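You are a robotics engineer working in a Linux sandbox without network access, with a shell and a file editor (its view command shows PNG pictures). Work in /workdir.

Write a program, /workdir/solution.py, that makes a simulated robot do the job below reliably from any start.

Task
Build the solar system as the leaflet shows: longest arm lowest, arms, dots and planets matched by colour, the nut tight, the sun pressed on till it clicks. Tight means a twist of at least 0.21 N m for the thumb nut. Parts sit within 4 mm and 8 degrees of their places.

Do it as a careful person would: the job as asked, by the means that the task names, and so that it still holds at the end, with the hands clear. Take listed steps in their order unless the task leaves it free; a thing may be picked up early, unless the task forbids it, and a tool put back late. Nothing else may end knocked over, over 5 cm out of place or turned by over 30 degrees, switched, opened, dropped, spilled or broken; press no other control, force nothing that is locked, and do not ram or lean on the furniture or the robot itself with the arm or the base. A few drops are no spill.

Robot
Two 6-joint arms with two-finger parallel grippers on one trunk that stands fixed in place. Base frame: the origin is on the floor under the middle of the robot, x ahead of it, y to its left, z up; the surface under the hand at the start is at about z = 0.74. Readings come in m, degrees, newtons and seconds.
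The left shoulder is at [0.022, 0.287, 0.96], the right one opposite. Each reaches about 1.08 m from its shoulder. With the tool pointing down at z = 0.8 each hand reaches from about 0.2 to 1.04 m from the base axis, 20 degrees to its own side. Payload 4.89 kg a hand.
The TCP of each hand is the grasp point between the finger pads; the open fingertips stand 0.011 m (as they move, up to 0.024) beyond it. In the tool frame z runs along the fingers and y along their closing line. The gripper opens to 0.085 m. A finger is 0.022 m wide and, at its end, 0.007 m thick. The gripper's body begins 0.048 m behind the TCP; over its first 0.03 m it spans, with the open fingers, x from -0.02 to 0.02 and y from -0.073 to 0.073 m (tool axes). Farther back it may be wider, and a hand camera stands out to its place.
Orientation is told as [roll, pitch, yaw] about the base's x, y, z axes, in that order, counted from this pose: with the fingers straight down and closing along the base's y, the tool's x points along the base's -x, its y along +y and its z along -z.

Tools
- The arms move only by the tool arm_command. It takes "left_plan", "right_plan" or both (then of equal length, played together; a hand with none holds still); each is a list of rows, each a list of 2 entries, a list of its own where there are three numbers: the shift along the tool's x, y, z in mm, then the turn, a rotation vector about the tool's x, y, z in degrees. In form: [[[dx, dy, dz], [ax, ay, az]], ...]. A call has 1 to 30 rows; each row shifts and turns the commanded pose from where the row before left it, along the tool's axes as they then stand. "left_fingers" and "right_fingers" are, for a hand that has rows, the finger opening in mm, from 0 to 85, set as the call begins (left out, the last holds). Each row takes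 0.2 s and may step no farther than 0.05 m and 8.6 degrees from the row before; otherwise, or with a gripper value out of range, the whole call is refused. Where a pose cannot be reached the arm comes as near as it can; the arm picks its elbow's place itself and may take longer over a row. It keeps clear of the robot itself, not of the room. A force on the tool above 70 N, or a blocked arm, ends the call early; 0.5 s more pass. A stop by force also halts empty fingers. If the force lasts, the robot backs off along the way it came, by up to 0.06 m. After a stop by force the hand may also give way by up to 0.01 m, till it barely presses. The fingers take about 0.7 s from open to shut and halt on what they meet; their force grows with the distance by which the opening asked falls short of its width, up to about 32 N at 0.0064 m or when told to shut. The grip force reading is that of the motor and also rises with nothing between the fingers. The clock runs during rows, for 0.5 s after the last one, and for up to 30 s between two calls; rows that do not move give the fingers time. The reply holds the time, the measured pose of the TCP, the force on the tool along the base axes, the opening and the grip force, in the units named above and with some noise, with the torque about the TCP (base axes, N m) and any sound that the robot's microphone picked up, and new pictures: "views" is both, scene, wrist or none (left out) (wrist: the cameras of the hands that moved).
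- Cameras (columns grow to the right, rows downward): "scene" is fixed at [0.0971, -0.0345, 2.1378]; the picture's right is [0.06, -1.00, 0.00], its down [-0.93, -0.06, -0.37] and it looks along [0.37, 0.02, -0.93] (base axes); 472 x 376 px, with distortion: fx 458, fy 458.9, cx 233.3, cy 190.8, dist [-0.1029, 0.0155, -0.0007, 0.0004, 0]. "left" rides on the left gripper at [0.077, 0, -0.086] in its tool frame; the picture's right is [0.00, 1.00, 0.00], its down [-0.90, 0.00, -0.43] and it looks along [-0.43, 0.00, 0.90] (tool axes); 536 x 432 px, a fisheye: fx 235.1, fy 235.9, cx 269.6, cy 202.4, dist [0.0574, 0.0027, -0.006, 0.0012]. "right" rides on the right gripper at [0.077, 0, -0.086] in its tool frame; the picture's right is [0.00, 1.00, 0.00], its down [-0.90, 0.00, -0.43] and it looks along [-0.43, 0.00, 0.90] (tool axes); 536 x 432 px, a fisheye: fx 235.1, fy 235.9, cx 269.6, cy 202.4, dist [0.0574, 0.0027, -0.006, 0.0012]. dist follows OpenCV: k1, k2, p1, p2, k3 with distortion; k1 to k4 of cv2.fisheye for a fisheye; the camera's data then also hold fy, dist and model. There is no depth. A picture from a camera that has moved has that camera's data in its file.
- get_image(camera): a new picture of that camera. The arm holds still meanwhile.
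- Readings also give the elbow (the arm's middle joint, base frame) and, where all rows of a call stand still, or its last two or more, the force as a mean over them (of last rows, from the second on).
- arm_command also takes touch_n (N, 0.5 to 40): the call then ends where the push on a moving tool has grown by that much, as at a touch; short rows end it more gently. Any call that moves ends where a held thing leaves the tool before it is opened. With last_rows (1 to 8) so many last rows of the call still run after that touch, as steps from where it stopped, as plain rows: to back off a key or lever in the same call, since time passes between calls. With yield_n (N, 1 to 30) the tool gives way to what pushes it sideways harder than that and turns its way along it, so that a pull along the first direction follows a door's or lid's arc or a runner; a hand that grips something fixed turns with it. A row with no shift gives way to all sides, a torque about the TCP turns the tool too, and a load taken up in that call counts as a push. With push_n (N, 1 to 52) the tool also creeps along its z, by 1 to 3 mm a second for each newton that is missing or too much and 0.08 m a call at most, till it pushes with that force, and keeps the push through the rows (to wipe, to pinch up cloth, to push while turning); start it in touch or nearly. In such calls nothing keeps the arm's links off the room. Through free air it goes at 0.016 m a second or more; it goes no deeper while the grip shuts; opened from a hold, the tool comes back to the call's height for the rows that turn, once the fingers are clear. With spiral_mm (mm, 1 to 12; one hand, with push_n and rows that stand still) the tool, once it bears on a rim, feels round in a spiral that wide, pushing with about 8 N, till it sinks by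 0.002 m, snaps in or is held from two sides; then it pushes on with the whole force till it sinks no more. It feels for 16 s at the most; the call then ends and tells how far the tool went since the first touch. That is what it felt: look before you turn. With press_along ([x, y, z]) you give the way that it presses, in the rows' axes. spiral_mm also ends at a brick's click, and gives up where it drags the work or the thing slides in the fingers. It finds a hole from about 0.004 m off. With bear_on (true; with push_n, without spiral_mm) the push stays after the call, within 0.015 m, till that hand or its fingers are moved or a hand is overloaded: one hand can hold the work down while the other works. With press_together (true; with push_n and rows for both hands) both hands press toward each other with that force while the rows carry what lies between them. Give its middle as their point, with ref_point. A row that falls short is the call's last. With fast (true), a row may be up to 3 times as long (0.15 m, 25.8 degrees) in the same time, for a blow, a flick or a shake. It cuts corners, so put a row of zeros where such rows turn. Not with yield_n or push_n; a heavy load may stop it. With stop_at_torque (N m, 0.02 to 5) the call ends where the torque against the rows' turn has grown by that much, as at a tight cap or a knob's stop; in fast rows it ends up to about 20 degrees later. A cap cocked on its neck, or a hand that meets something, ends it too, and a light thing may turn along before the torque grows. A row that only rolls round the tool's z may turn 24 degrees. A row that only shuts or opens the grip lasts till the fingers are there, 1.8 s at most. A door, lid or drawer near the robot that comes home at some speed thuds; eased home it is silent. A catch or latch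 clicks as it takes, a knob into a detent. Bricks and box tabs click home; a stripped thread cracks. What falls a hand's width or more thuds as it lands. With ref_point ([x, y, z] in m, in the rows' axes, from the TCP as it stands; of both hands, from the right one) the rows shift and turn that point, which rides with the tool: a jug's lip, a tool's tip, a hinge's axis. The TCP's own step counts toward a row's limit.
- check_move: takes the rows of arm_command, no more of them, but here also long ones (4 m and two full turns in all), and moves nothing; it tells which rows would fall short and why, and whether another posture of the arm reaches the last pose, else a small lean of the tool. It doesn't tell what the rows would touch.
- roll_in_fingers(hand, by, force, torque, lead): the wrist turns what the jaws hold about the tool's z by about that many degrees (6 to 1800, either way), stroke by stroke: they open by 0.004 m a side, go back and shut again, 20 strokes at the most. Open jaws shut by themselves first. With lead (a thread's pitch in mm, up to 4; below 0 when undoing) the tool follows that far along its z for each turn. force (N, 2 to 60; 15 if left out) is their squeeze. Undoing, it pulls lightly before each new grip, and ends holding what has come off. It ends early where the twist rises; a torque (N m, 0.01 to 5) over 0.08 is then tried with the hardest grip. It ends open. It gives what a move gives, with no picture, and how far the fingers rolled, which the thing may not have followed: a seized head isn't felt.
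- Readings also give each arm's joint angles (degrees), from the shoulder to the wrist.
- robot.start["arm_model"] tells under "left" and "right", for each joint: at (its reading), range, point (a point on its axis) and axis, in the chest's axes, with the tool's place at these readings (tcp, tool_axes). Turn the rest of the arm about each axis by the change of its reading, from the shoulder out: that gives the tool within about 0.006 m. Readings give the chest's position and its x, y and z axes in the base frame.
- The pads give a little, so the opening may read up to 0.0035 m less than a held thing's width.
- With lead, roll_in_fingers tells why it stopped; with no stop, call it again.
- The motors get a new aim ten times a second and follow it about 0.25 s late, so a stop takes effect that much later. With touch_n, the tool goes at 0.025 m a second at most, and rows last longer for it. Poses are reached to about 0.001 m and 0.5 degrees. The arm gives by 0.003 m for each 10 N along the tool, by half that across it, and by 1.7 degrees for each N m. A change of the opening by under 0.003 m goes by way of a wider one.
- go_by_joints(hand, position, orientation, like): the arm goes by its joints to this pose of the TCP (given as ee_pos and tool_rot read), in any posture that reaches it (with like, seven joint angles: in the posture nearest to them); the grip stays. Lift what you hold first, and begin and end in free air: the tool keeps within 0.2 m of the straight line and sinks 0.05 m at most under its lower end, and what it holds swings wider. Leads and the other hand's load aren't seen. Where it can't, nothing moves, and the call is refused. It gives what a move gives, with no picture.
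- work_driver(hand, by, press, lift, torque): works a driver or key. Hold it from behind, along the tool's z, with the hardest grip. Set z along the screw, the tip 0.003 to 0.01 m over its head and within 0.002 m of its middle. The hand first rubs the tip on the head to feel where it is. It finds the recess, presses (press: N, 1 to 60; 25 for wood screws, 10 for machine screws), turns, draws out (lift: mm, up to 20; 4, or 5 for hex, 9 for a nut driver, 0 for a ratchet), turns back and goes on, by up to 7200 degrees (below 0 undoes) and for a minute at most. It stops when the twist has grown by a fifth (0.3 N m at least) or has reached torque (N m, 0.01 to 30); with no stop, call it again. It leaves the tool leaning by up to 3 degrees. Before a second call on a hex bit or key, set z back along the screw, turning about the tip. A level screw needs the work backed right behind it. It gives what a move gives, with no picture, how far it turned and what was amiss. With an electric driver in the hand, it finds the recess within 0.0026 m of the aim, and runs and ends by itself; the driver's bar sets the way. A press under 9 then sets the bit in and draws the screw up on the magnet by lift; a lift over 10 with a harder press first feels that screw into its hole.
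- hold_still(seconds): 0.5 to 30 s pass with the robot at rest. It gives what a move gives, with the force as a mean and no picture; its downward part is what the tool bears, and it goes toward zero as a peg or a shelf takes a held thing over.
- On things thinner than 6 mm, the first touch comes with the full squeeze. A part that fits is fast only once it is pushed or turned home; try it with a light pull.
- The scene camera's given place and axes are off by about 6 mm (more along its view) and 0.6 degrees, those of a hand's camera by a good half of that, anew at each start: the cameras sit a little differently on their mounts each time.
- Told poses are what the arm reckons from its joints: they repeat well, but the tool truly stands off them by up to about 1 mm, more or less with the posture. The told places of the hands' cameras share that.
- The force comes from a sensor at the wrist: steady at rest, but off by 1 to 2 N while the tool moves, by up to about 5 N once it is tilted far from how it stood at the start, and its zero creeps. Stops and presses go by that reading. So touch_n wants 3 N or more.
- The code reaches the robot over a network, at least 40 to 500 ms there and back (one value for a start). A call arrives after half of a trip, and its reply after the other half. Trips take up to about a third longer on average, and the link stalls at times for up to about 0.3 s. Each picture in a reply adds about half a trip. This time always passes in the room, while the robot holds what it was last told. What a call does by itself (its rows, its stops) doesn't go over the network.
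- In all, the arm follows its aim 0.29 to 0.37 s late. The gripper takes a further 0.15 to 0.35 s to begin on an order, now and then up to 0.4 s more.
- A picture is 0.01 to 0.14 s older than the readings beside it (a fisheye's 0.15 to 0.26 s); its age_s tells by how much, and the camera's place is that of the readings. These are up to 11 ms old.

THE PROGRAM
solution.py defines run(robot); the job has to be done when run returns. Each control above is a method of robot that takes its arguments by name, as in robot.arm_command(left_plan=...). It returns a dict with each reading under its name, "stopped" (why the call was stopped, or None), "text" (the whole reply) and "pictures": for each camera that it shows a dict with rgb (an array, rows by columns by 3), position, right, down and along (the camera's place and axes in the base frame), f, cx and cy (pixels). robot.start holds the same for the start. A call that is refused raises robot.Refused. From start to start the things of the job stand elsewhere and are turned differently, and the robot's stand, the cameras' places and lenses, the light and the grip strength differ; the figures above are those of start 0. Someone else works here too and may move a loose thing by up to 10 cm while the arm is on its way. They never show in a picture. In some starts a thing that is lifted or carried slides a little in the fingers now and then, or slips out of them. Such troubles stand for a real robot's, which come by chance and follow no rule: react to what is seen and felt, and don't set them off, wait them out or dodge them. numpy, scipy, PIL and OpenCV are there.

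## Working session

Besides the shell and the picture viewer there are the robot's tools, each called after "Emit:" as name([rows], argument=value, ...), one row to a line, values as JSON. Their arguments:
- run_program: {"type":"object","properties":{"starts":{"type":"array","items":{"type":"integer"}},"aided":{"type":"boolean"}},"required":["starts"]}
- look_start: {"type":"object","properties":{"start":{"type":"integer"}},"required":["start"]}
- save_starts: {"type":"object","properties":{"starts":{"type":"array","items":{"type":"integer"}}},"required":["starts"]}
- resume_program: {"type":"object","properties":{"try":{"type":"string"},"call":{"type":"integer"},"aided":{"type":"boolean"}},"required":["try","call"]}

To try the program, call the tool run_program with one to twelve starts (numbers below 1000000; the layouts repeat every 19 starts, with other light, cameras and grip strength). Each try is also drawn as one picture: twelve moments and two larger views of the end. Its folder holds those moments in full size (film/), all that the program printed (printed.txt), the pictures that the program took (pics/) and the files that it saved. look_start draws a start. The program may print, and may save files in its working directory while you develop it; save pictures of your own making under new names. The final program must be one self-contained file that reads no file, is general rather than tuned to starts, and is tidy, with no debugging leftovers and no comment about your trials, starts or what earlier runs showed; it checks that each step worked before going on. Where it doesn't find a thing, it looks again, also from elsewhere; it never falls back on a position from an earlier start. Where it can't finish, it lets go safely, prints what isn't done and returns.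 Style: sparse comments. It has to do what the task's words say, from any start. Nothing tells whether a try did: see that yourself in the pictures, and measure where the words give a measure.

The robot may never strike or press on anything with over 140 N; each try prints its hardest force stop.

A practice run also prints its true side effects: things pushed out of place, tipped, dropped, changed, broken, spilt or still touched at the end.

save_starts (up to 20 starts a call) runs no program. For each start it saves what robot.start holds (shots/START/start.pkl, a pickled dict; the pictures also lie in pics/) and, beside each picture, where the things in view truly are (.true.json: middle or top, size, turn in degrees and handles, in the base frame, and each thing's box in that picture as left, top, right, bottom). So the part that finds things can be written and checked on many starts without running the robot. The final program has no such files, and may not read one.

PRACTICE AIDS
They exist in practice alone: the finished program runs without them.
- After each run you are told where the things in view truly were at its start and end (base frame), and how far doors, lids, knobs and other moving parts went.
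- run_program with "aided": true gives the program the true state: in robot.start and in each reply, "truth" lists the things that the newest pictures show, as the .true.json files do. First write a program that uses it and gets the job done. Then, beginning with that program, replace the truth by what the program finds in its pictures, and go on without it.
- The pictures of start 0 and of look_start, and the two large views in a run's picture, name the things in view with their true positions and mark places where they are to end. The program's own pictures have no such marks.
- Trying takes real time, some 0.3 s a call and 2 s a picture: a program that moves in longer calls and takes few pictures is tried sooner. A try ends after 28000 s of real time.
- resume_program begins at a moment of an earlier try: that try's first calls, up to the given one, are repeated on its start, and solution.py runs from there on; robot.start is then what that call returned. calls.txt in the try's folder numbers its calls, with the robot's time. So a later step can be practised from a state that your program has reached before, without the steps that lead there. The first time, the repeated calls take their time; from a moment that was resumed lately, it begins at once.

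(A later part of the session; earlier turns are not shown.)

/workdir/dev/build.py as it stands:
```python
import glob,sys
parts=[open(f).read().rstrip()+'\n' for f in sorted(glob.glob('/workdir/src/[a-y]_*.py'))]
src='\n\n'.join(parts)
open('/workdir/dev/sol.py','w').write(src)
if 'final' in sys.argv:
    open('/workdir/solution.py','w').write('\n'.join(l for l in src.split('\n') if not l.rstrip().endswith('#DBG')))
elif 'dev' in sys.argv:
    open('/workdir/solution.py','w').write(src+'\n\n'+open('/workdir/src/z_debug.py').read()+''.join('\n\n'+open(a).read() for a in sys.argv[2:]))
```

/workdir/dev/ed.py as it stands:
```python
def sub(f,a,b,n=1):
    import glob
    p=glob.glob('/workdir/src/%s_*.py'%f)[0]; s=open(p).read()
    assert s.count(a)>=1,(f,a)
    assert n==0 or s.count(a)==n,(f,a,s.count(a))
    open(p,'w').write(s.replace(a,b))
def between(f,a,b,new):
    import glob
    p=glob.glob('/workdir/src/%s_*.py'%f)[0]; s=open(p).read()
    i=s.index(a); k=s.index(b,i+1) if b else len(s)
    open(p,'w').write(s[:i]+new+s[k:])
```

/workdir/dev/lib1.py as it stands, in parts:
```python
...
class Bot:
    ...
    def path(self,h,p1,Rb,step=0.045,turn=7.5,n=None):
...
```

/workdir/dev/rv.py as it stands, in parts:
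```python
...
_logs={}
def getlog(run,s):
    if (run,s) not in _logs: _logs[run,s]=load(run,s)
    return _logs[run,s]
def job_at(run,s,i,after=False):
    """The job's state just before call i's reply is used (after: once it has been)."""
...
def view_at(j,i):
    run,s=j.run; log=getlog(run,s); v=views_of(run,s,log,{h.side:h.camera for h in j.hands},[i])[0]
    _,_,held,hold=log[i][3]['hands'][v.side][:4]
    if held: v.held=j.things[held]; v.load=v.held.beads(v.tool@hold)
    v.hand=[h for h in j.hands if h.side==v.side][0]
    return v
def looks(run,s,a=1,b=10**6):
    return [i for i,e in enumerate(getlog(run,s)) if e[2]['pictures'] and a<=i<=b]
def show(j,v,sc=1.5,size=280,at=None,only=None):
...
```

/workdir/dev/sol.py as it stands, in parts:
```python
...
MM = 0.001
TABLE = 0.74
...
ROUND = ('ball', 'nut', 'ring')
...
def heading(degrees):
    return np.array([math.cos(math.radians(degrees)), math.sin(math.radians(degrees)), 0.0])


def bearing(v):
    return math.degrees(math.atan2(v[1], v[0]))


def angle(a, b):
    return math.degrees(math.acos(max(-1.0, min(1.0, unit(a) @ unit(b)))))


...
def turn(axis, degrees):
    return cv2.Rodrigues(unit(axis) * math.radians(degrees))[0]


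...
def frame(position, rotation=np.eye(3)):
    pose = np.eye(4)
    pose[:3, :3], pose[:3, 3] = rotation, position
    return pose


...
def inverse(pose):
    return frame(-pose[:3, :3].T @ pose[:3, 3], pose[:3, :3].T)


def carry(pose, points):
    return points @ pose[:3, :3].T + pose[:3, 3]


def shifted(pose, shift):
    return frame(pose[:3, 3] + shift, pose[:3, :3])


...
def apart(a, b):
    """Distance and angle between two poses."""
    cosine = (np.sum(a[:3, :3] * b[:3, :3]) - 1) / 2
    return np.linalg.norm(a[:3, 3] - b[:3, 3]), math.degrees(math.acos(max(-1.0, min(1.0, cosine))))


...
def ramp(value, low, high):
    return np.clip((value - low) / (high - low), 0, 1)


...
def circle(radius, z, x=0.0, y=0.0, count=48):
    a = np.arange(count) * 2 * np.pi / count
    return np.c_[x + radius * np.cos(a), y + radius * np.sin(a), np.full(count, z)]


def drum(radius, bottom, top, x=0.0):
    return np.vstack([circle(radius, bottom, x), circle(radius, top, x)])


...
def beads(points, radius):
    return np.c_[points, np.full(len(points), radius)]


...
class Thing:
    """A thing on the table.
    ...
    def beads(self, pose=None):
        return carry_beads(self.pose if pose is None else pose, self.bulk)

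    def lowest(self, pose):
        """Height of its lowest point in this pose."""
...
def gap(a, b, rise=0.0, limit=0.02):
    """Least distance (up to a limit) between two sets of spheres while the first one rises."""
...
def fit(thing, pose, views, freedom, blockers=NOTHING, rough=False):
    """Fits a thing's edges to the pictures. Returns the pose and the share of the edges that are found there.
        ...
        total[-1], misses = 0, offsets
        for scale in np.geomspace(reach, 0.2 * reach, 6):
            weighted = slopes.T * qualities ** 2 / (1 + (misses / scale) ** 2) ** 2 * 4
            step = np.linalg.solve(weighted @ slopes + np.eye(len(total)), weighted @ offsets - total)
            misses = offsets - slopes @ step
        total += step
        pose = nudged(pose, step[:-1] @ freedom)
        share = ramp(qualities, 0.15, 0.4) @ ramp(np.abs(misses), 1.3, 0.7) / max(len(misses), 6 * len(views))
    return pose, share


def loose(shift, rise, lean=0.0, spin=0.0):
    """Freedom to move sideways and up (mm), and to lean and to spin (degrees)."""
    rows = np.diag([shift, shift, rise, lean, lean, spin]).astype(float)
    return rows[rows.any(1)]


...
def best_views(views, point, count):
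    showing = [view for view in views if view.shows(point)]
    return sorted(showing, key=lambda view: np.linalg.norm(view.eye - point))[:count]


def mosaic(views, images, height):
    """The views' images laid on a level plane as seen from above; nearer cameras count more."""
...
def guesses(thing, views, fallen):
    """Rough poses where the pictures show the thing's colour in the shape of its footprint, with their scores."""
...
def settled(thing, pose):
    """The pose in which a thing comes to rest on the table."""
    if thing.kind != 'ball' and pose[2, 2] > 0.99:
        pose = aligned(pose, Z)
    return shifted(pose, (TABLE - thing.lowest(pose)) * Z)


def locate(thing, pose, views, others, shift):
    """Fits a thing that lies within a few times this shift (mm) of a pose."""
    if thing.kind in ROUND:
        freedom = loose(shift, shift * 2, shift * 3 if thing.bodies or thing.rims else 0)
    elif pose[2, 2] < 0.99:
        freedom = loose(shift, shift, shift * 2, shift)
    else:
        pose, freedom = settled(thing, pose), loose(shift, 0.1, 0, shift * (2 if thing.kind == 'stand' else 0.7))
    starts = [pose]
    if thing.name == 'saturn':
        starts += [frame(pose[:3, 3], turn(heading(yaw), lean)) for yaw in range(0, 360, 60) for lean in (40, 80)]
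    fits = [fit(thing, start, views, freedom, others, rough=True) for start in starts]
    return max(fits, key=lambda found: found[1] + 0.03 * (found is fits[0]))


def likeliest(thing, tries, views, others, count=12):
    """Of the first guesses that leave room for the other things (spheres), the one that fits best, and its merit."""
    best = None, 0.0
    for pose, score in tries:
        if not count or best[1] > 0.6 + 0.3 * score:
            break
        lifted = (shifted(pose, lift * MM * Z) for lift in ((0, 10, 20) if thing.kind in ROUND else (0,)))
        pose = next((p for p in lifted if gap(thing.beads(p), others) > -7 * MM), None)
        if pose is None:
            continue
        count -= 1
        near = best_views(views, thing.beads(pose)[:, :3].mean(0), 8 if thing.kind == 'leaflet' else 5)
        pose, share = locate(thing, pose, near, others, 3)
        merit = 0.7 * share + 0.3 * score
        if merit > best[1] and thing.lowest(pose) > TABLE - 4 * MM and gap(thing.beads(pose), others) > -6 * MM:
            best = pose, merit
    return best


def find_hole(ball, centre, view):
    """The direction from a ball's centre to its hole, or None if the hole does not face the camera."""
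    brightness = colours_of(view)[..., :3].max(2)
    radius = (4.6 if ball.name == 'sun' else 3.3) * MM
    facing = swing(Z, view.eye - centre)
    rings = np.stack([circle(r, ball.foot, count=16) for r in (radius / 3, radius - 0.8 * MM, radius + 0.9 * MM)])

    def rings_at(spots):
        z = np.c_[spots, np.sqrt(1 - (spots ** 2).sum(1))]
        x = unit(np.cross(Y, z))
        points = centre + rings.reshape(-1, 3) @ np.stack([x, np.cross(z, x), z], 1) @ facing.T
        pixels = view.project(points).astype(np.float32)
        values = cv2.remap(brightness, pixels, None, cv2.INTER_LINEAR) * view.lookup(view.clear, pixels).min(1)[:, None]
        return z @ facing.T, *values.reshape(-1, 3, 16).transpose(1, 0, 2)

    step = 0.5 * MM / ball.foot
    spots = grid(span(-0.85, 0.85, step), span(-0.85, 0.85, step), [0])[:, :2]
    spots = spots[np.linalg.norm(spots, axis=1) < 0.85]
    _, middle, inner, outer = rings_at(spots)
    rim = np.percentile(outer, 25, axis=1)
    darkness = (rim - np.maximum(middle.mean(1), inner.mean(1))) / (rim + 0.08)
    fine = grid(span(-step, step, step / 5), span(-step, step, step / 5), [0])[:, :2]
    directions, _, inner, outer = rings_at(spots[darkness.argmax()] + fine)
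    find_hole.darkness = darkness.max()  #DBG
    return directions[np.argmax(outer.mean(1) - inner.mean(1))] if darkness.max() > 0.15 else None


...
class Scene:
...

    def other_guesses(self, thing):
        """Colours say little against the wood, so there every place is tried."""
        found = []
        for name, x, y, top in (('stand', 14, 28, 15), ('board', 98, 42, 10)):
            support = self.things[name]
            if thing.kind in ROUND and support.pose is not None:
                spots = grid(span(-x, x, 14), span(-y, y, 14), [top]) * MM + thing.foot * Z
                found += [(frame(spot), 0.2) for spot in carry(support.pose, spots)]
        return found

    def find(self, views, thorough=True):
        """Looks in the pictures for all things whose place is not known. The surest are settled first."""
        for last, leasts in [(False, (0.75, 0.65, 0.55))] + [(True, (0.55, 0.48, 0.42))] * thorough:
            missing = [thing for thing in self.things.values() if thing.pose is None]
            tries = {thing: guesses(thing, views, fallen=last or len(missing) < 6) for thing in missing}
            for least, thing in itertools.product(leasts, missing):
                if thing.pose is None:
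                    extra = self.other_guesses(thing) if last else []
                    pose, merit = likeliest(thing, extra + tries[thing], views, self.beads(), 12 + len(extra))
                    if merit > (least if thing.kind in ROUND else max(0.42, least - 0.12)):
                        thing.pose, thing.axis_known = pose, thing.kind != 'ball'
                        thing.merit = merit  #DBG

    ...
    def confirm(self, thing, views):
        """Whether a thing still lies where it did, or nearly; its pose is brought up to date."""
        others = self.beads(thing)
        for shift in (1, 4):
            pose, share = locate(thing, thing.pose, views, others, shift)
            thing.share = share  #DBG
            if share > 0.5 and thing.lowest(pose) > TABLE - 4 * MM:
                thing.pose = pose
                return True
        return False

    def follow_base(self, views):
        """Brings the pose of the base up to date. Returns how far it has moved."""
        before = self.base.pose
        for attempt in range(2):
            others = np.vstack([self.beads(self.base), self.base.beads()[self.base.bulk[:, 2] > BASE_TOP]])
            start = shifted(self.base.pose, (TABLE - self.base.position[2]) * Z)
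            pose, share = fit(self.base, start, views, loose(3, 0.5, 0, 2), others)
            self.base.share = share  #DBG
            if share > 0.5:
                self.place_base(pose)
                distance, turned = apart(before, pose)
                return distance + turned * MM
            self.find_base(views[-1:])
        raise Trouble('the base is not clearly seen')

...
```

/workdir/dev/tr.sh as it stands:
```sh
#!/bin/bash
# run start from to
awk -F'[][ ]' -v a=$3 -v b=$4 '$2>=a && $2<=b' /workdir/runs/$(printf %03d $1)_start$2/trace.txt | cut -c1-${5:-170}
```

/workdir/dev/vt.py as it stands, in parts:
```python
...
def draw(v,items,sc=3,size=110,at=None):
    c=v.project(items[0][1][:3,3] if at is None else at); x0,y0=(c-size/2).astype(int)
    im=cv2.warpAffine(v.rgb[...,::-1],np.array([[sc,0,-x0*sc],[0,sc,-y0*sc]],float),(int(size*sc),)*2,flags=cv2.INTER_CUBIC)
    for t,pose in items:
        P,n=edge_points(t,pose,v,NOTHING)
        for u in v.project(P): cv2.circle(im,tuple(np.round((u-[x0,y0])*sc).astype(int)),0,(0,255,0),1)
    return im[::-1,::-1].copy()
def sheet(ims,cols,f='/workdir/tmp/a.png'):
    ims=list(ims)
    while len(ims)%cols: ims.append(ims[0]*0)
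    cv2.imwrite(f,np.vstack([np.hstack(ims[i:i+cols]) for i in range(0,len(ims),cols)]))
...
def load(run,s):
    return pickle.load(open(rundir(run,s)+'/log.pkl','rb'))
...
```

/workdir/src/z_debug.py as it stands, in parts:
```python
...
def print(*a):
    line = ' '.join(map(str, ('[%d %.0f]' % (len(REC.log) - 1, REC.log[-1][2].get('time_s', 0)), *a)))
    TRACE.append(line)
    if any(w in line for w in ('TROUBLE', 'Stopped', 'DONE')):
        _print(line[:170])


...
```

View /workdir/tmp/a.png

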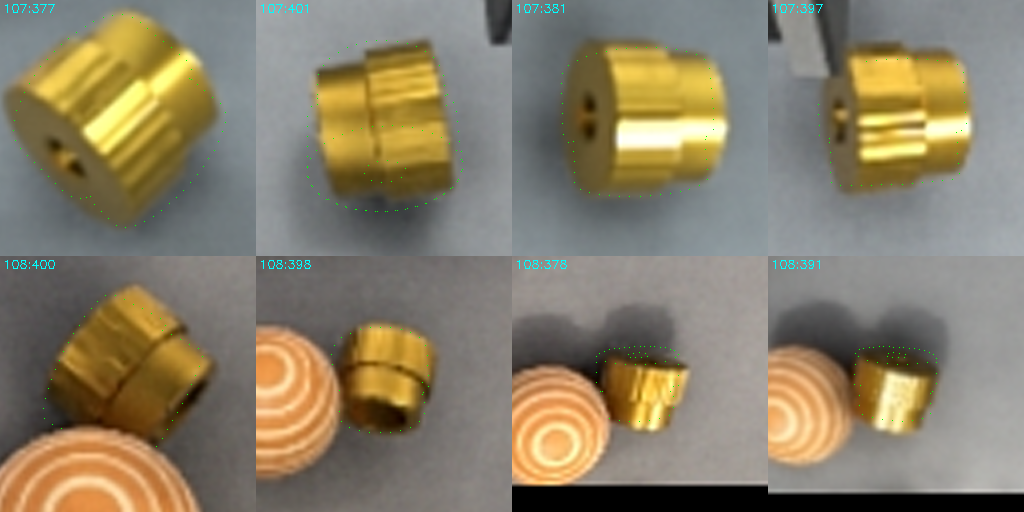

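```bash
cd /workdir && cat > tmp/t3.py <<'EOF'
import sys,glob; sys.path.insert(0,'dev')
from rv import *
def cases(C):
    out=[]
    for run,s,a,b,n in C:
        L=looks(run,s,a,b); j=job_at(run,s,b); V=[view_at(j,i) for i in L]; t=j.things[n]
        near=best_views(V,t.position,4); p=t.pose
        for _ in range(3): p,sh=fit(t,p,near,loose(2,2,12,12),j.beads(t),True)
        print(s,sh,p[:3,2],(t.lowest(p)-TABLE)/MM); out.append([p,near,j.beads(t),j,t])
    return out
def opt(make,x,C):
    def ev(x):
        t=make(*x); R=[fit(t,c[0],c[1],loose(2,2,6,6),c[2]) for c in C]; return np.mean([r[1] for r in R]),R
    best,R=ev(x)
    for step in (1,1,0.5,0.5):
        for k in range(len(x)):
            for d in (-step,step):
                y=list(x); y[k]+=d; v,r=ev(y)
                if v>best+0.003:
                    best,x,R=v,y,r
                    for c,q in zip(C,R): c[0]=q[0]
        print(x,round(best,3),[(round(angle(r[0][:3,2],Z)),round((make(*x).lowest(r[0])-TABLE)/MM,1)) for r in R])
    return make(*x)
C=cases([(13,107,345,401,'nut'),(13,108,371,402,'nut'),(13,108,426,433,'nut')])
mk=lambda r1,r2,top,mid,bot:Thing('nut','nut','yellow',[drum(r1,mid,top),drum(r2,bot,mid)],[circle(r1,top),circle(4,top)[::-1]],[[[0,0,0,1]]],foot=-bot)
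n=opt(mk,[15,13,11,-1,-11],C)
ims=[draw(v,[(n,c[0])],4,64) for c in C[:2] for v in c[1][:2]]
C=cases([(13,108,703,735,'saturn')])
def mk(r,rf,z0,z1,foot):
    t=Thing('saturn','ball','yellow',[drum(rf,z0,z1)],[],[[[0,0,0,r]]],r,foot); t.axis_known=True; return t
n=opt(mk,[19.35,22.5,-4,-2,16.75],C)
sheet(ims+[draw(v,[(n,C[0][0])],4,64) for v in C[0][1]],4)
EOF
python3 tmp/t3.py
```

```text
107 0.34439449055392113 [0.76 0.5  0.42] -4.966957406690842
108 0.6434722974681414 [ 0.98 -0.21 -0.03] 0.3061401367121519
108 0.8486956175536255 [ 0.   -0.01  1.  ] 0.11401085515438947
[15, 13, 12, -1, -11] 0.622 [(65, np.float64(-5.0)), (91, np.float64(0.3)), (1, np.float64(-0.9))]
[15, 13, 12, -1, -11] 0.622 [(65, np.float64(-5.0)), (91, np.float64(0.3)), (1, np.float64(-0.9))]
[14.5, 13, 12, -1, -11] 0.63 [(64, np.float64(-4.7)), (91, np.float64(1.2)), (2, np.float64(-0.7))]
[14.5, 13, 12, -1, -11] 0.63 [(64, np.float64(-4.7)), (91, np.float64(1.2)), (2, np.float64(-0.7))]
108 0.8328731061739301 [0.5  0.3  0.81] -1.8379824119958421
[20.35, 22.5, -4, -1, 16.75] 0.87 [(34, np.float64(-2.3))]
[20.35, 22.5, -4, -1, 16.75] 0.87 [(34, np.float64(-2.3))]
[20.35, 22.5, -4, -1, 16.75] 0.87 [(34, np.float64(-2.3))]
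[20.35, 22.5, -4, -1, 16.75] 0.87 [(34, np.float64(-2.3))]
```

View /workdir/tmp/a.png

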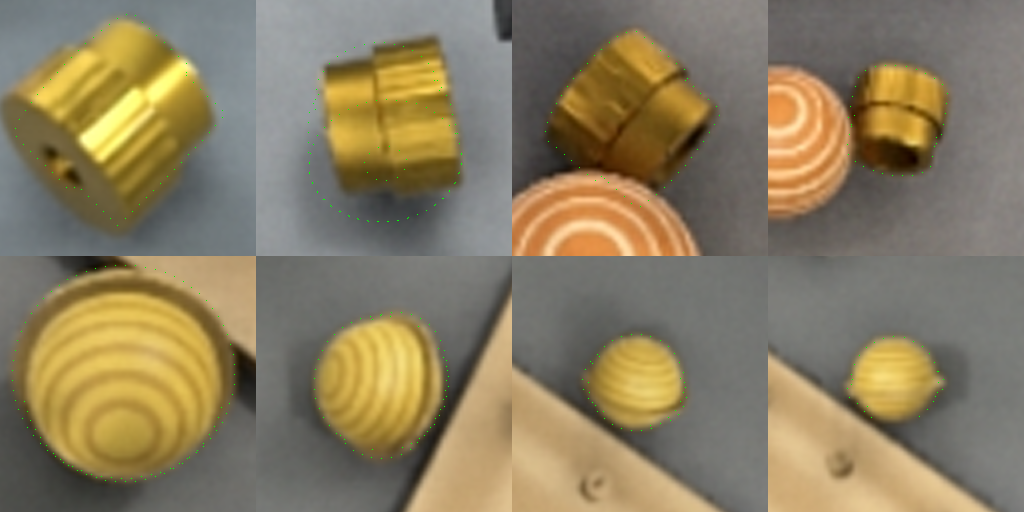

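```bash
cd /workdir && python3 - <<'EOF'
import sys; sys.path.insert(0,'dev')
from ed import *
between('c',"def locate(","def find_hole(",'''def locate(thing, pose, views, others, shift):
    """Fits a thing that lies within a few times this shift (mm) of a pose, in the ways in which it may be tipped."""
    position, lean = pose[:3, 3], 3 * shift * bool(thing.bodies or thing.rims)
    starts = [(pose, loose(shift, 2 * shift, lean, lean if thing.kind in ROUND else shift))]
    if thing.kind not in ROUND:
        upright = settled(thing, frame(position, turn(Z, bearing(pose[:, 0]))))
        if thing.kind != 'arm' or np.allclose(upright, pose, atol=MM):
            starts = []
        starts.insert(0, (upright, loose(shift, 0.1, 0, shift * (2 if thing.kind == 'stand' else 0.7))))
    elif thing.name == 'saturn' or thing.kind == 'nut' and thing.tumbled:
        leans = [(0, 0), (0, 180), *itertools.product(range(0, 360, 45), (40, 85) if thing.radius else (85,))]
        starts += [(frame(position, turn(heading(yaw), lean)), loose(shift, 2 * shift, 9, 9)) for yaw, lean in leans]
    fits = [fit(thing, start, views, freedom, others, rough=True) for start, freedom in starts]
    fits = [(pose, share * (thing.lowest(pose) > TABLE - (4 if len(views) > 1 else 10) * MM)) for pose, share in fits]
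    return max(fits, key=lambda found: found[1] + 0.03 * (found is fits[0]))


def likeliest(thing, tries, views, others, count=12):
    """Of the first guesses that leave room for the other things (spheres), the one that fits best, and its merit."""
    best = None, 0.0
    for pose, score in tries:
        if not count or best[1] > 0.6 + 0.3 * score:
            break
        middle = thing.beads(pose)[:, :3].mean(0)
        near = best_views(views, middle, 8 if thing.kind == 'leaflet' else 5)
        # A thing that lies on top of another is nearer to the camera than it was guessed to be.
        ray = near[0].eye - middle if near else Z
        lifted = (shifted(pose, lift * MM * ray / max(ray[2], 0.05)) for lift in (0, 10, 20))
        pose = next((p for p in lifted if gap(thing.beads(p), others) > -7 * MM), None)
        if pose is not None:
            count -= 1
            pose, share = locate(thing, pose, near, others, 3)
            merit = 0.7 * share + 0.3 * score
            if merit > best[1] and gap(thing.beads(pose), others) > -6 * MM:
                best = pose, merit
    return best


''')
sub('e',"if share > 0.5 and thing.lowest(pose) > TABLE - 4 * MM:","if share > 0.5:")
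EOF
python3 dev/build.py; cat > tmp/t3.py <<'EOF'
import sys,glob; sys.path.insert(0,'dev')
from rv import *
ims=[]
for run,s,a,b,n in [(13,112,828,856,'mercury'),(13,99,759,784,'mercury')]:
    L=looks(run,s,a,b); j=job_at(run,s,b); V=[view_at(j,i) for i in L]
    m=mosaic(V,map(colours_of,V),TABLE+0.01)[...,:3][::-1,::-1,::-1]
    ims.append(cv2.resize(np.clip(m*130,0,255).astype(np.uint8),None,fx=1.7,fy=1.7))
sheet(ims,1)
EOF
python3 tmp/t3.py; bash dev/tr.sh 13 112 826 875 120
```

```text
[827 2049] TROUBLE mercury slipped out of the fingers
[853 2093] on model? mercury 0.34 [ 4.07  5.   -4.64]
[855 2120] hole from above [0.14 0.62 0.77] 0.2
[857 2124] hole from above [0.15 0.62 0.77] 0.24
[859 2130] hole from above [0.19 0.64 0.74] 0.35
[859 2130] pick mercury right aside cost 3.9 tilt 35 share 0.96 
[864 2139]  hold mercury 0.79/0.81 [-0.07  0.1  -0.05] [0. 0. 0.] 
[866 2147]  hold mercury 0.88/0.88 [0.14 0.44 0.1 ] [0. 0. 0.] 
[867 2150] aside mercury [ 0.52 -0.25  0.77] cost 3.0 tilt 59
[873 2165] moved mercury 0.6747009706205357 (np.float64(0.0), 0.0)
[873 2165] on model? mercury 0.09 [0. 0. 0.]
[873 2165] TROUBLE mercury is not in sight
```

View /workdir/tmp/a.png

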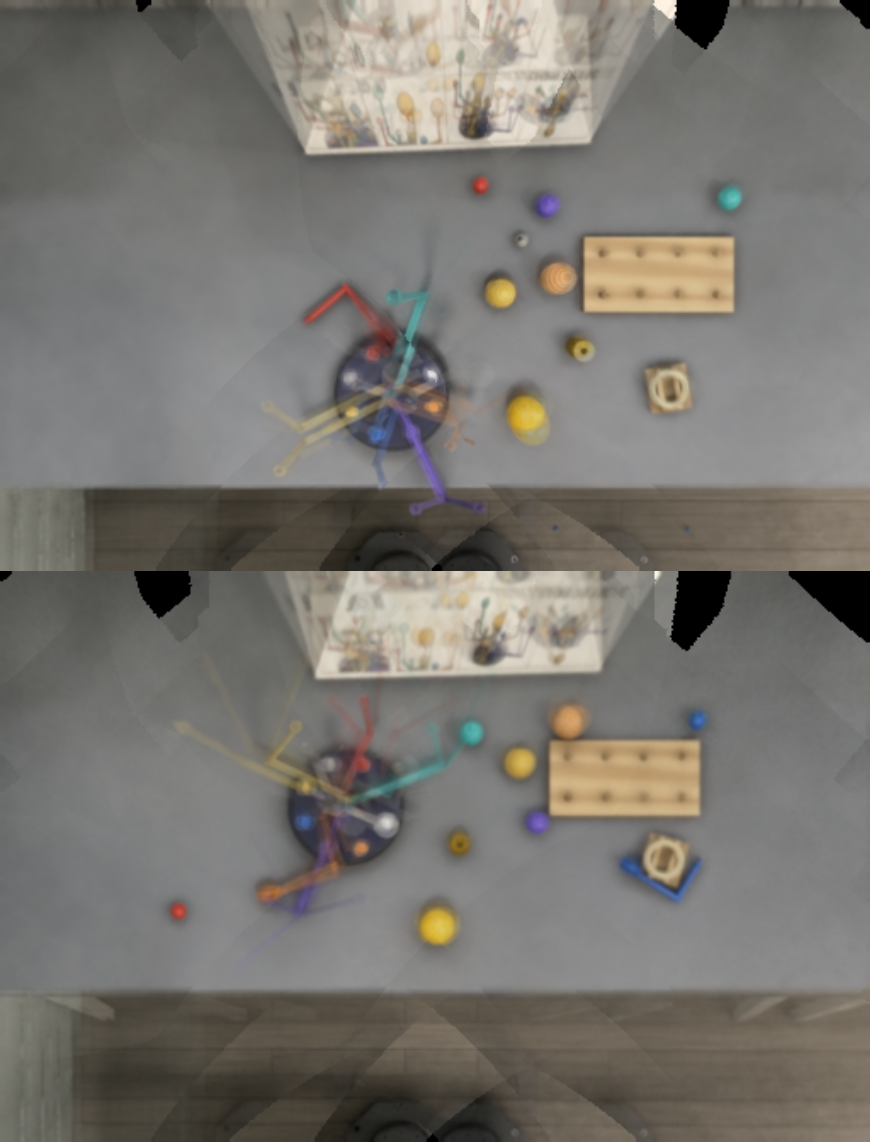

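```bash
cd /workdir && cat > tmp/t3.py <<'EOF'
import sys,glob; sys.path.insert(0,'dev')
from rv import *
run,s=13,112
j=job_at(run,s,873); t=j.things['mercury']; print(t.pose); at=t.position.copy()
V=[view_at(j,i) for i in looks(run,s,868,904)]
sheet([show(j,v,2.5,100,at,['mercury']) for v in [V[0]]+best_views(V[1:],at,3)],4)
V=[view_at(j,i) for i in looks(run,s,874,900)]; t.pose=None
G=guesses(t,V,True)
for p,sc in G[:6]: 
    q,sh=locate(t,p,best_views(V,p[:3,3],5),j.beads(),3); print(p[:3,3],round(sc,2),q[:3,3],round(sh,2))
EOF
python3 tmp/t3.py; bash dev/tr.sh 13 112 874 905 120
```

```text
[[-0.13 -0.52  0.84  0.54]
 [ 0.98  0.03  0.17 -0.25]
 [-0.11  0.85  0.51  0.75]
 [ 0.    0.    0.    1.  ]]
[0.59 0.12 0.75] 0.56 [0.59 0.12 0.75] 0.0
[1.01 0.18 0.75] 0.38 [1.01 0.18 0.74] 0.0
[1.14 0.18 0.75] 0.37 [1.15 0.19 0.75] 0.45
[ 0.54 -0.24  0.75] 0.37 [ 0.54 -0.24  0.73] 0.0
[1.01 0.05 0.75] 0.34 [1.01 0.05 0.75] 0.0
[1.07 0.11 0.75] 0.33 [1.07 0.11 0.75] 0.0
[902 2221] on model? mercury 0.43 [-3.1   0.91 -6.64]
[904 2254] moved mercury 0.5686898025217524 (np.float64(0.0), 0.0)
[904 2254] on model? mercury 0.09 [0. 0. 0.]
[904 2254] TROUBLE mercury is not in sight
```

View /workdir/tmp/a.png

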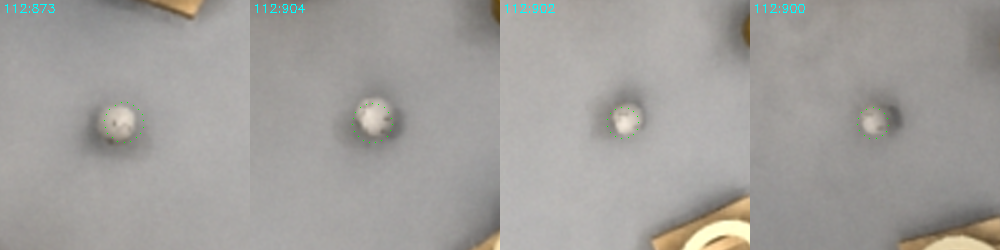

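```bash
cd /workdir && python3 - <<'EOF'
import sys; sys.path.insert(0,'dev')
from ed import *
between('c',"    fits = [fit(thing, start, views, freedom, others, rough=True) for start, freedom in starts]","def likeliest(",'''    fits = []
    for start, freedom in starts:
        pose, share = fit(thing, start, views, freedom, others, rough=True)
        if thing.lowest(pose) < TABLE - 3 * MM:
            pose, share = fit(thing, settled(thing, start), views, np.delete(freedom, 2, 0), others, rough=True)
        fits.append((pose, share * (thing.lowest(pose) > TABLE - 4 * MM)))
    return max(fits, key=lambda found: found[1] + 0.03 * (found is fits[0]))


''')
sub('b',"    return pose, share\n\n\ndef loose","        fit.last = qualities, misses  #DBG\n    return pose, share\n\n\ndef loose")
EOF
python3 dev/build.py; cat >> dev/vt.py <<'EOF'
def surveys(log):
    groups=[];g=[]
    for i,e in enumerate(log):
        if not i or not e[2]['pictures']: continue
        p=e[2][list(e[2]['pictures'])[0]+'_ee_pos']
        if abs(p[2]-1.03)<0.002 and min(abs(p[0]-x) for x in (.5,.66,.82))<0.003 and len(g)<12: g.append(i)
        elif g: groups.append(g); g=[]
    return [g for g in groups if len(g)>7]
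def all_runs(*runs):
    import re
    return [tuple(map(int,re.findall(r'(\d+)_start(\d+)',d)[0])) for r in runs for d in sorted(glob.glob('/workdir/runs/%03d_start*'%r))]
EOF
cat > tmp/t4.py <<'EOF'
import sys,glob; sys.path.insert(0,'dev')
from rv import *
import rv
out=[]
for run,s in all_runs(10,11,12,13)[int(sys.argv[1])::2]:
    log=getlog(run,s)
    for g in surveys(log)[:3]:
        j=job_at(run,s,max(g[-1],58),True)
        if not j.area: continue
        V=[view_at(j,i) for i in g]
        for n in ('mercury','venus'):
            t=j.things[n]
            if t.pose is None or t.mounted: continue
            true=t.pose; t.pose=None; O=j.beads(); k=0
            for p,sc in guesses(t,V,True):
                q,m=likeliest(t,[(p,sc)],V,O)
                if q is not None:
                    out.append((run,s,g[-1],n,apart(q,true)[0],sc,(m-0.3*sc)/0.7,*fit.last,q[:3,3])); k+=1
                if k>=8: break
            t.pose=true
    rv._logs.clear()
pickle.dump(out,open('tmp/G%s.pkl'%sys.argv[1],'wb'))
EOF
(time python3 tmp/t4.py 0) 2>&1 | tail -4 & python3 tmp/t4.py 1; wait
cat > tmp/t6.py <<'EOF'
import sys; sys.path.insert(0,'dev')
from rv import *
D=pickle.load(open('tmp/G0.pkl','rb'))+pickle.load(open('tmp/G1.pkl','rb'))
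for n in ('mercury','venus'):
    E=[d for d in D if d[3]==n]; keys=sorted({d[:3] for d in E}); print(n,len(keys))
    for lo,hi in ((.15,.4),(.2,.5),(.25,.6),(.3,.7)):
        for w in (0,0.3,0.5):
            m=lambda d:(1-w)*(ramp(d[7],lo,hi)@ramp(abs(d[8]),1.3,.7)/max(30,len(d[8])))*(d[6]>0.01)+w*d[5]
            T=[max([m(d) for d in E if d[:3]==k and d[4]<0.008],default=np.nan) for k in keys]
            F=[max([m(d) for d in E if d[:3]==k and d[4]>0.02],default=0) for k,t in zip(keys,T) if t==t]
            print(lo,hi,w,'true',np.sort(T)[:6],np.nanmedian(T).round(2),'nan',np.isnan(T).sum(),'false',np.sort(F)[::-1][:6])
    print([k for k,t in zip(keys,T) if t!=t])
EOF
python3 tmp/t6.py
```

```text
real	0m30.301s
user	0m29.550s
sys	0m0.666s
mercury 55
0.15 0.4 0 true [0.4  0.51 0.52 0.54 0.55 0.55] 0.65 nan 1 false [0.89 0.85 0.83 0.82 0.81 0.8 ]
0.15 0.4 0.3 true [0.44 0.47 0.53 0.53 0.53 0.55] 0.62 nan 1 false [0.71 0.67 0.66 0.66 0.66 0.65]
0.15 0.4 0.5 true [0.44 0.46 0.49 0.51 0.54 0.55] 0.6 nan 1 false [0.6  0.57 0.56 0.55 0.55 0.55]
0.2 0.5 0 true [0.4  0.5  0.51 0.54 0.55 0.55] 0.65 nan 1 false [0.88 0.85 0.82 0.82 0.81 0.8 ]
0.2 0.5 0.3 true [0.43 0.46 0.52 0.53 0.53 0.55] 0.62 nan 1 false [0.71 0.67 0.66 0.66 0.66 0.65]
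0.2 0.5 0.5 true [0.43 0.46 0.49 0.51 0.54 0.54] 0.6 nan 1 false [0.59 0.57 0.56 0.55 0.55 0.55]
0.25 0.6 0 true [0.4  0.48 0.5  0.53 0.54 0.55] 0.64 nan 1 false [0.88 0.85 0.82 0.82 0.81 0.8 ]
0.25 0.6 0.3 true [0.43 0.45 0.51 0.51 0.53 0.54] 0.61 nan 1 false [0.71 0.67 0.66 0.66 0.65 0.65]
0.25 0.6 0.5 true [0.42 0.46 0.49 0.5  0.53 0.53] 0.59 nan 1 false [0.59 0.57 0.56 0.55 0.55 0.55]
0.3 0.7 0 true [0.4  0.45 0.48 0.51 0.53 0.54] 0.64 nan 1 false [0.88 0.85 0.82 0.81 0.81 0.8 ]
0.3 0.7 0.3 true [0.42 0.43 0.5  0.5  0.52 0.53] 0.61 nan 1 false [0.71 0.67 0.66 0.66 0.65 0.65]
0.3 0.7 0.5 true [0.4  0.46 0.49 0.49 0.52 0.52] 0.59 nan 1 false [0.59 0.57 0.56 0.55 0.55 0.55]
[(12, 106, 216)]
venus 54
0.15 0.4 0 true [0.66 0.74 0.87 0.88 0.88 0.88] 0.95 nan 0 false [0.64 0.64 0.62 0.61 0.61 0.57]
0.15 0.4 0.3 true [0.75 0.81 0.89 0.9  0.91 0.91] 0.96 nan 0 false [0.66 0.61 0.57 0.57 0.56 0.56]
0.15 0.4 0.5 true [0.8  0.85 0.9  0.9  0.9  0.9 ] 0.97 nan 0 false [0.69 0.65 0.63 0.62 0.61 0.61]
0.2 0.5 0 true [0.66 0.74 0.87 0.87 0.88 0.88] 0.95 nan 0 false [0.64 0.63 0.61 0.61 0.61 0.56]
0.2 0.5 0.3 true [0.75 0.81 0.89 0.9  0.9  0.91] 0.96 nan 0 false [0.66 0.6  0.56 0.56 0.56 0.55]
0.2 0.5 0.5 true [0.8  0.85 0.9  0.9  0.9  0.9 ] 0.97 nan 0 false [0.69 0.65 0.62 0.61 0.61 0.6 ]
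0.25 0.6 0 true [0.66 0.74 0.86 0.87 0.88 0.88] 0.95 nan 0 false [0.64 0.62 0.61 0.6  0.59 0.56]
0.25 0.6 0.3 true [0.75 0.81 0.89 0.89 0.9  0.91] 0.96 nan 0 false [0.65 0.6  0.56 0.56 0.55 0.55]
0.25 0.6 0.5 true [0.8  0.85 0.9  0.9  0.9  0.9 ] 0.97 nan 0 false [0.68 0.64 0.62 0.6  0.6  0.6 ]
0.3 0.7 0 true [0.66 0.74 0.84 0.86 0.88 0.88] 0.95 nan 0 false [0.64 0.61 0.61 0.58 0.55 0.55]
0.3 0.7 0.3 true [0.75 0.81 0.88 0.89 0.89 0.91] 0.96 nan 0 false [0.62 0.59 0.56 0.55 0.55 0.54]
0.3 0.7 0.5 true [0.8  0.85 0.9  0.9  0.9  0.9 ] 0.97 nan 0 false [0.66 0.64 0.61 0.6  0.59 0.59]
[]
```

```bash
cd /workdir && cat > tmp/t7.py <<'EOF'
import sys; sys.path.insert(0,'dev')
from rv import *
D=pickle.load(open('tmp/G0.pkl','rb'))+pickle.load(open('tmp/G1.pkl','rb'))
ims=[]
def add(d):
    run,s,i,n=d[:4]; j=job_at(run,s,max(i,58),True); g=[g for g in surveys(getlog(run,s)) if g[-1]==i][0]; V=[view_at(j,k) for k in g]
    j.things[n].pose=frame(d[9]); im=show(j,best_views(V,d[9],1)[0],3,40,d[9],[n]); cv2.putText(im,'%.2f %.2f z%.0f'%(d[5],d[6],(d[9][2]-TABLE)/MM),(3,115),0,0.4,(0,255,255),1); ims.append(im)
m=lambda d:0.7*d[6]+0.3*d[5]
for d in sorted([d for d in D if d[3]=='mercury' and d[4]>0.02],key=lambda d:-m(d))[:48:2]: add(d)
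for d in sorted([d for d in D if d[3]=='venus' and d[4]>0.02],key=lambda d:-m(d))[:8]: add(d)
for d in sorted([d for d in D if d[3]=='mercury' and d[4]<0.008],key=m)[:32:2]: add(d)
sheet(ims,8)
EOF
python3 tmp/t7.py
```

```text
(no output)
```

View /workdir/tmp/a.png

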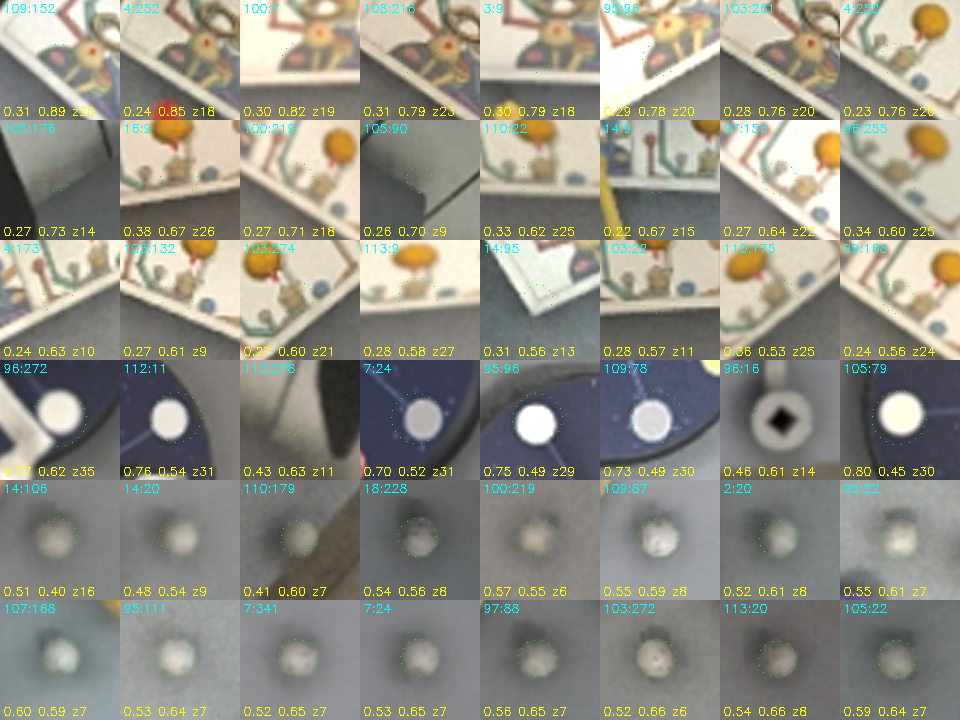

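```bash
cd /workdir && python3 - <<'EOF'
import sys; sys.path.insert(0,'dev')
from ed import *
sub('e',"""            tries = {thing: guesses(thing, views, fallen=last or len(missing) < 6) for thing in missing}
""","""            tries = {thing: [guess for guess in guesses(thing, views, fallen=last or len(missing) < 6)
                             if not self.behind_leaflet(guess[0][:3, 3])] for thing in missing}
""")
sub('e',"    def other_guesses(self, thing):",'''    def behind_leaflet(self, point):
        """Whether something that seems to lie at this point is more likely a part of the leaflet or its print."""
        pose = self.things['leaflet'].pose
        if pose is None:
            return False
        x, y, _ = carry(inverse(pose), point)
        return x > -4 * MM and abs(y) < 0.215 + 0.1 * x

    def other_guesses(self, thing):''')
EOF
python3 dev/build.py; sed -i 's/for p,sc in guesses(t,V,True):/for p,sc in [g_ for g_ in guesses(t,V,True) if not j.behind_leaflet(g_[0][:3,3])]:/' tmp/t4.py; sed -i 's/((.15,.4),(.2,.5),(.25,.6),(.3,.7))/((.15,.4),(.3,.7))/; s/(0,0.3,0.5)/(0.3,0.5)/' tmp/t6.py
python3 tmp/t4.py 0 & python3 tmp/t4.py 1; wait; python3 tmp/t6.py; sed -i 's/\[:48:2\]/[:16]/; /d\[4\]<0.008/d' tmp/t7.py; python3 tmp/t7.py
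```

```text
mercury 55
0.15 0.4 0.3 true [0.22 0.44 0.47 0.53 0.53 0.53] 0.62 nan 0 false [0.53 0.5  0.49 0.48 0.47 0.45]
0.15 0.4 0.5 true [0.24 0.44 0.46 0.49 0.51 0.54] 0.6 nan 0 false [0.47 0.47 0.44 0.43 0.42 0.41]
0.3 0.7 0.3 true [0.21 0.42 0.43 0.5  0.5  0.52] 0.61 nan 0 false [0.48 0.47 0.46 0.45 0.44 0.43]
0.3 0.7 0.5 true [0.24 0.4  0.46 0.49 0.49 0.52] 0.59 nan 0 false [0.47 0.44 0.42 0.42 0.4  0.38]
[]
venus 54
0.15 0.4 0.3 true [0.75 0.81 0.89 0.9  0.91 0.91] 0.96 nan 0 false [0.66 0.61 0.57 0.57 0.56 0.56]
0.15 0.4 0.5 true [0.8  0.85 0.9  0.9  0.9  0.9 ] 0.97 nan 0 false [0.69 0.65 0.63 0.62 0.61 0.61]
0.3 0.7 0.3 true [0.75 0.81 0.88 0.89 0.89 0.91] 0.96 nan 0 false [0.62 0.59 0.56 0.55 0.54 0.54]
0.3 0.7 0.5 true [0.8  0.85 0.9  0.9  0.9  0.9 ] 0.97 nan 0 false [0.66 0.64 0.61 0.6  0.59 0.59]
[]
```

View /workdir/tmp/a.png

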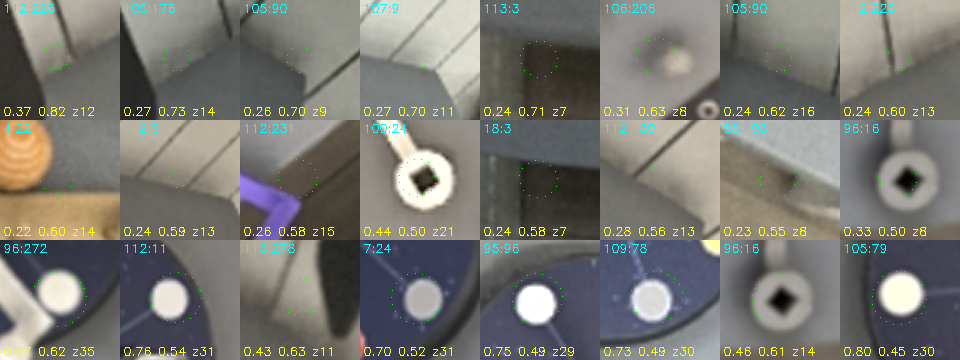

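```bash
cd /workdir && cat tmp/map.py; grep -n "def plan" -A36 src/f_planning.py | head -5; python3 - <<'EOF'
import sys; sys.path.insert(0,'/workdir/dev')
from rv import *
W=set()
for run,s in all_runs(13):
    for e in getlog(run,s):
        if e[3]:
            for h,v in e[3]['hands'].items():
                if v[2] and 'arm' in v[2] and 0.001<e[2][h+'_width']<0.02: W.add((s,round(e[2][h+'_width']*2000)/2))
print(sorted(W))
EOF
```

```text
import sys,glob; sys.path.insert(0,'/workdir/dev')
from rv import *
j=job_at(12,103,741)
for h in j.hands: h.held=None; h.pose=h.home
for t in j.lying(): t.pose=None
j.things['leaflet'].pose=None
for name in sys.argv[1:]:
    b=j.things[name]; k=j.parts.index(b)
    for p in j.parts[k:]: p.pose=None; p.mounted=False
    print(name); t0=time.time()
    for r in (40,60,78,84+b.radius*1000+2,120,140,160):
        row=''
        for a in range(0,360,10):
            b.pose=j.base.pose@frame(heading(a)*r*MM+(b.foot+BASE_TOP*(r<84))*Z)
            if gap(b.beads(),j.beads(b,j.base))<0: row+=' '; continue
            g=j.plan(b,False); row+='#' if g is None else '.' if g.way_out is Z else 's'
        print('%4d'%r,row)
    print(time.time()-t0); b.pose=None
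171:    def plan(self, thing, mounting, hands=None, steady=False, ignored=()):
172-        """The best grip for a thing that is to be mounted, or else put aside."""
173-        obstacles, model = self.beads(thing, *ignored), self.beads(thing, *self.lying())
174-        everything = np.vstack([obstacles, thing.beads()])
175-        rise = max(0.06, CARRY_HEIGHT - thing.position[2])
[(97, 8.0), (107, 8.0), (109, 8.0), (110, 8.0), (112, 8.0), (113, 8.0)]
```

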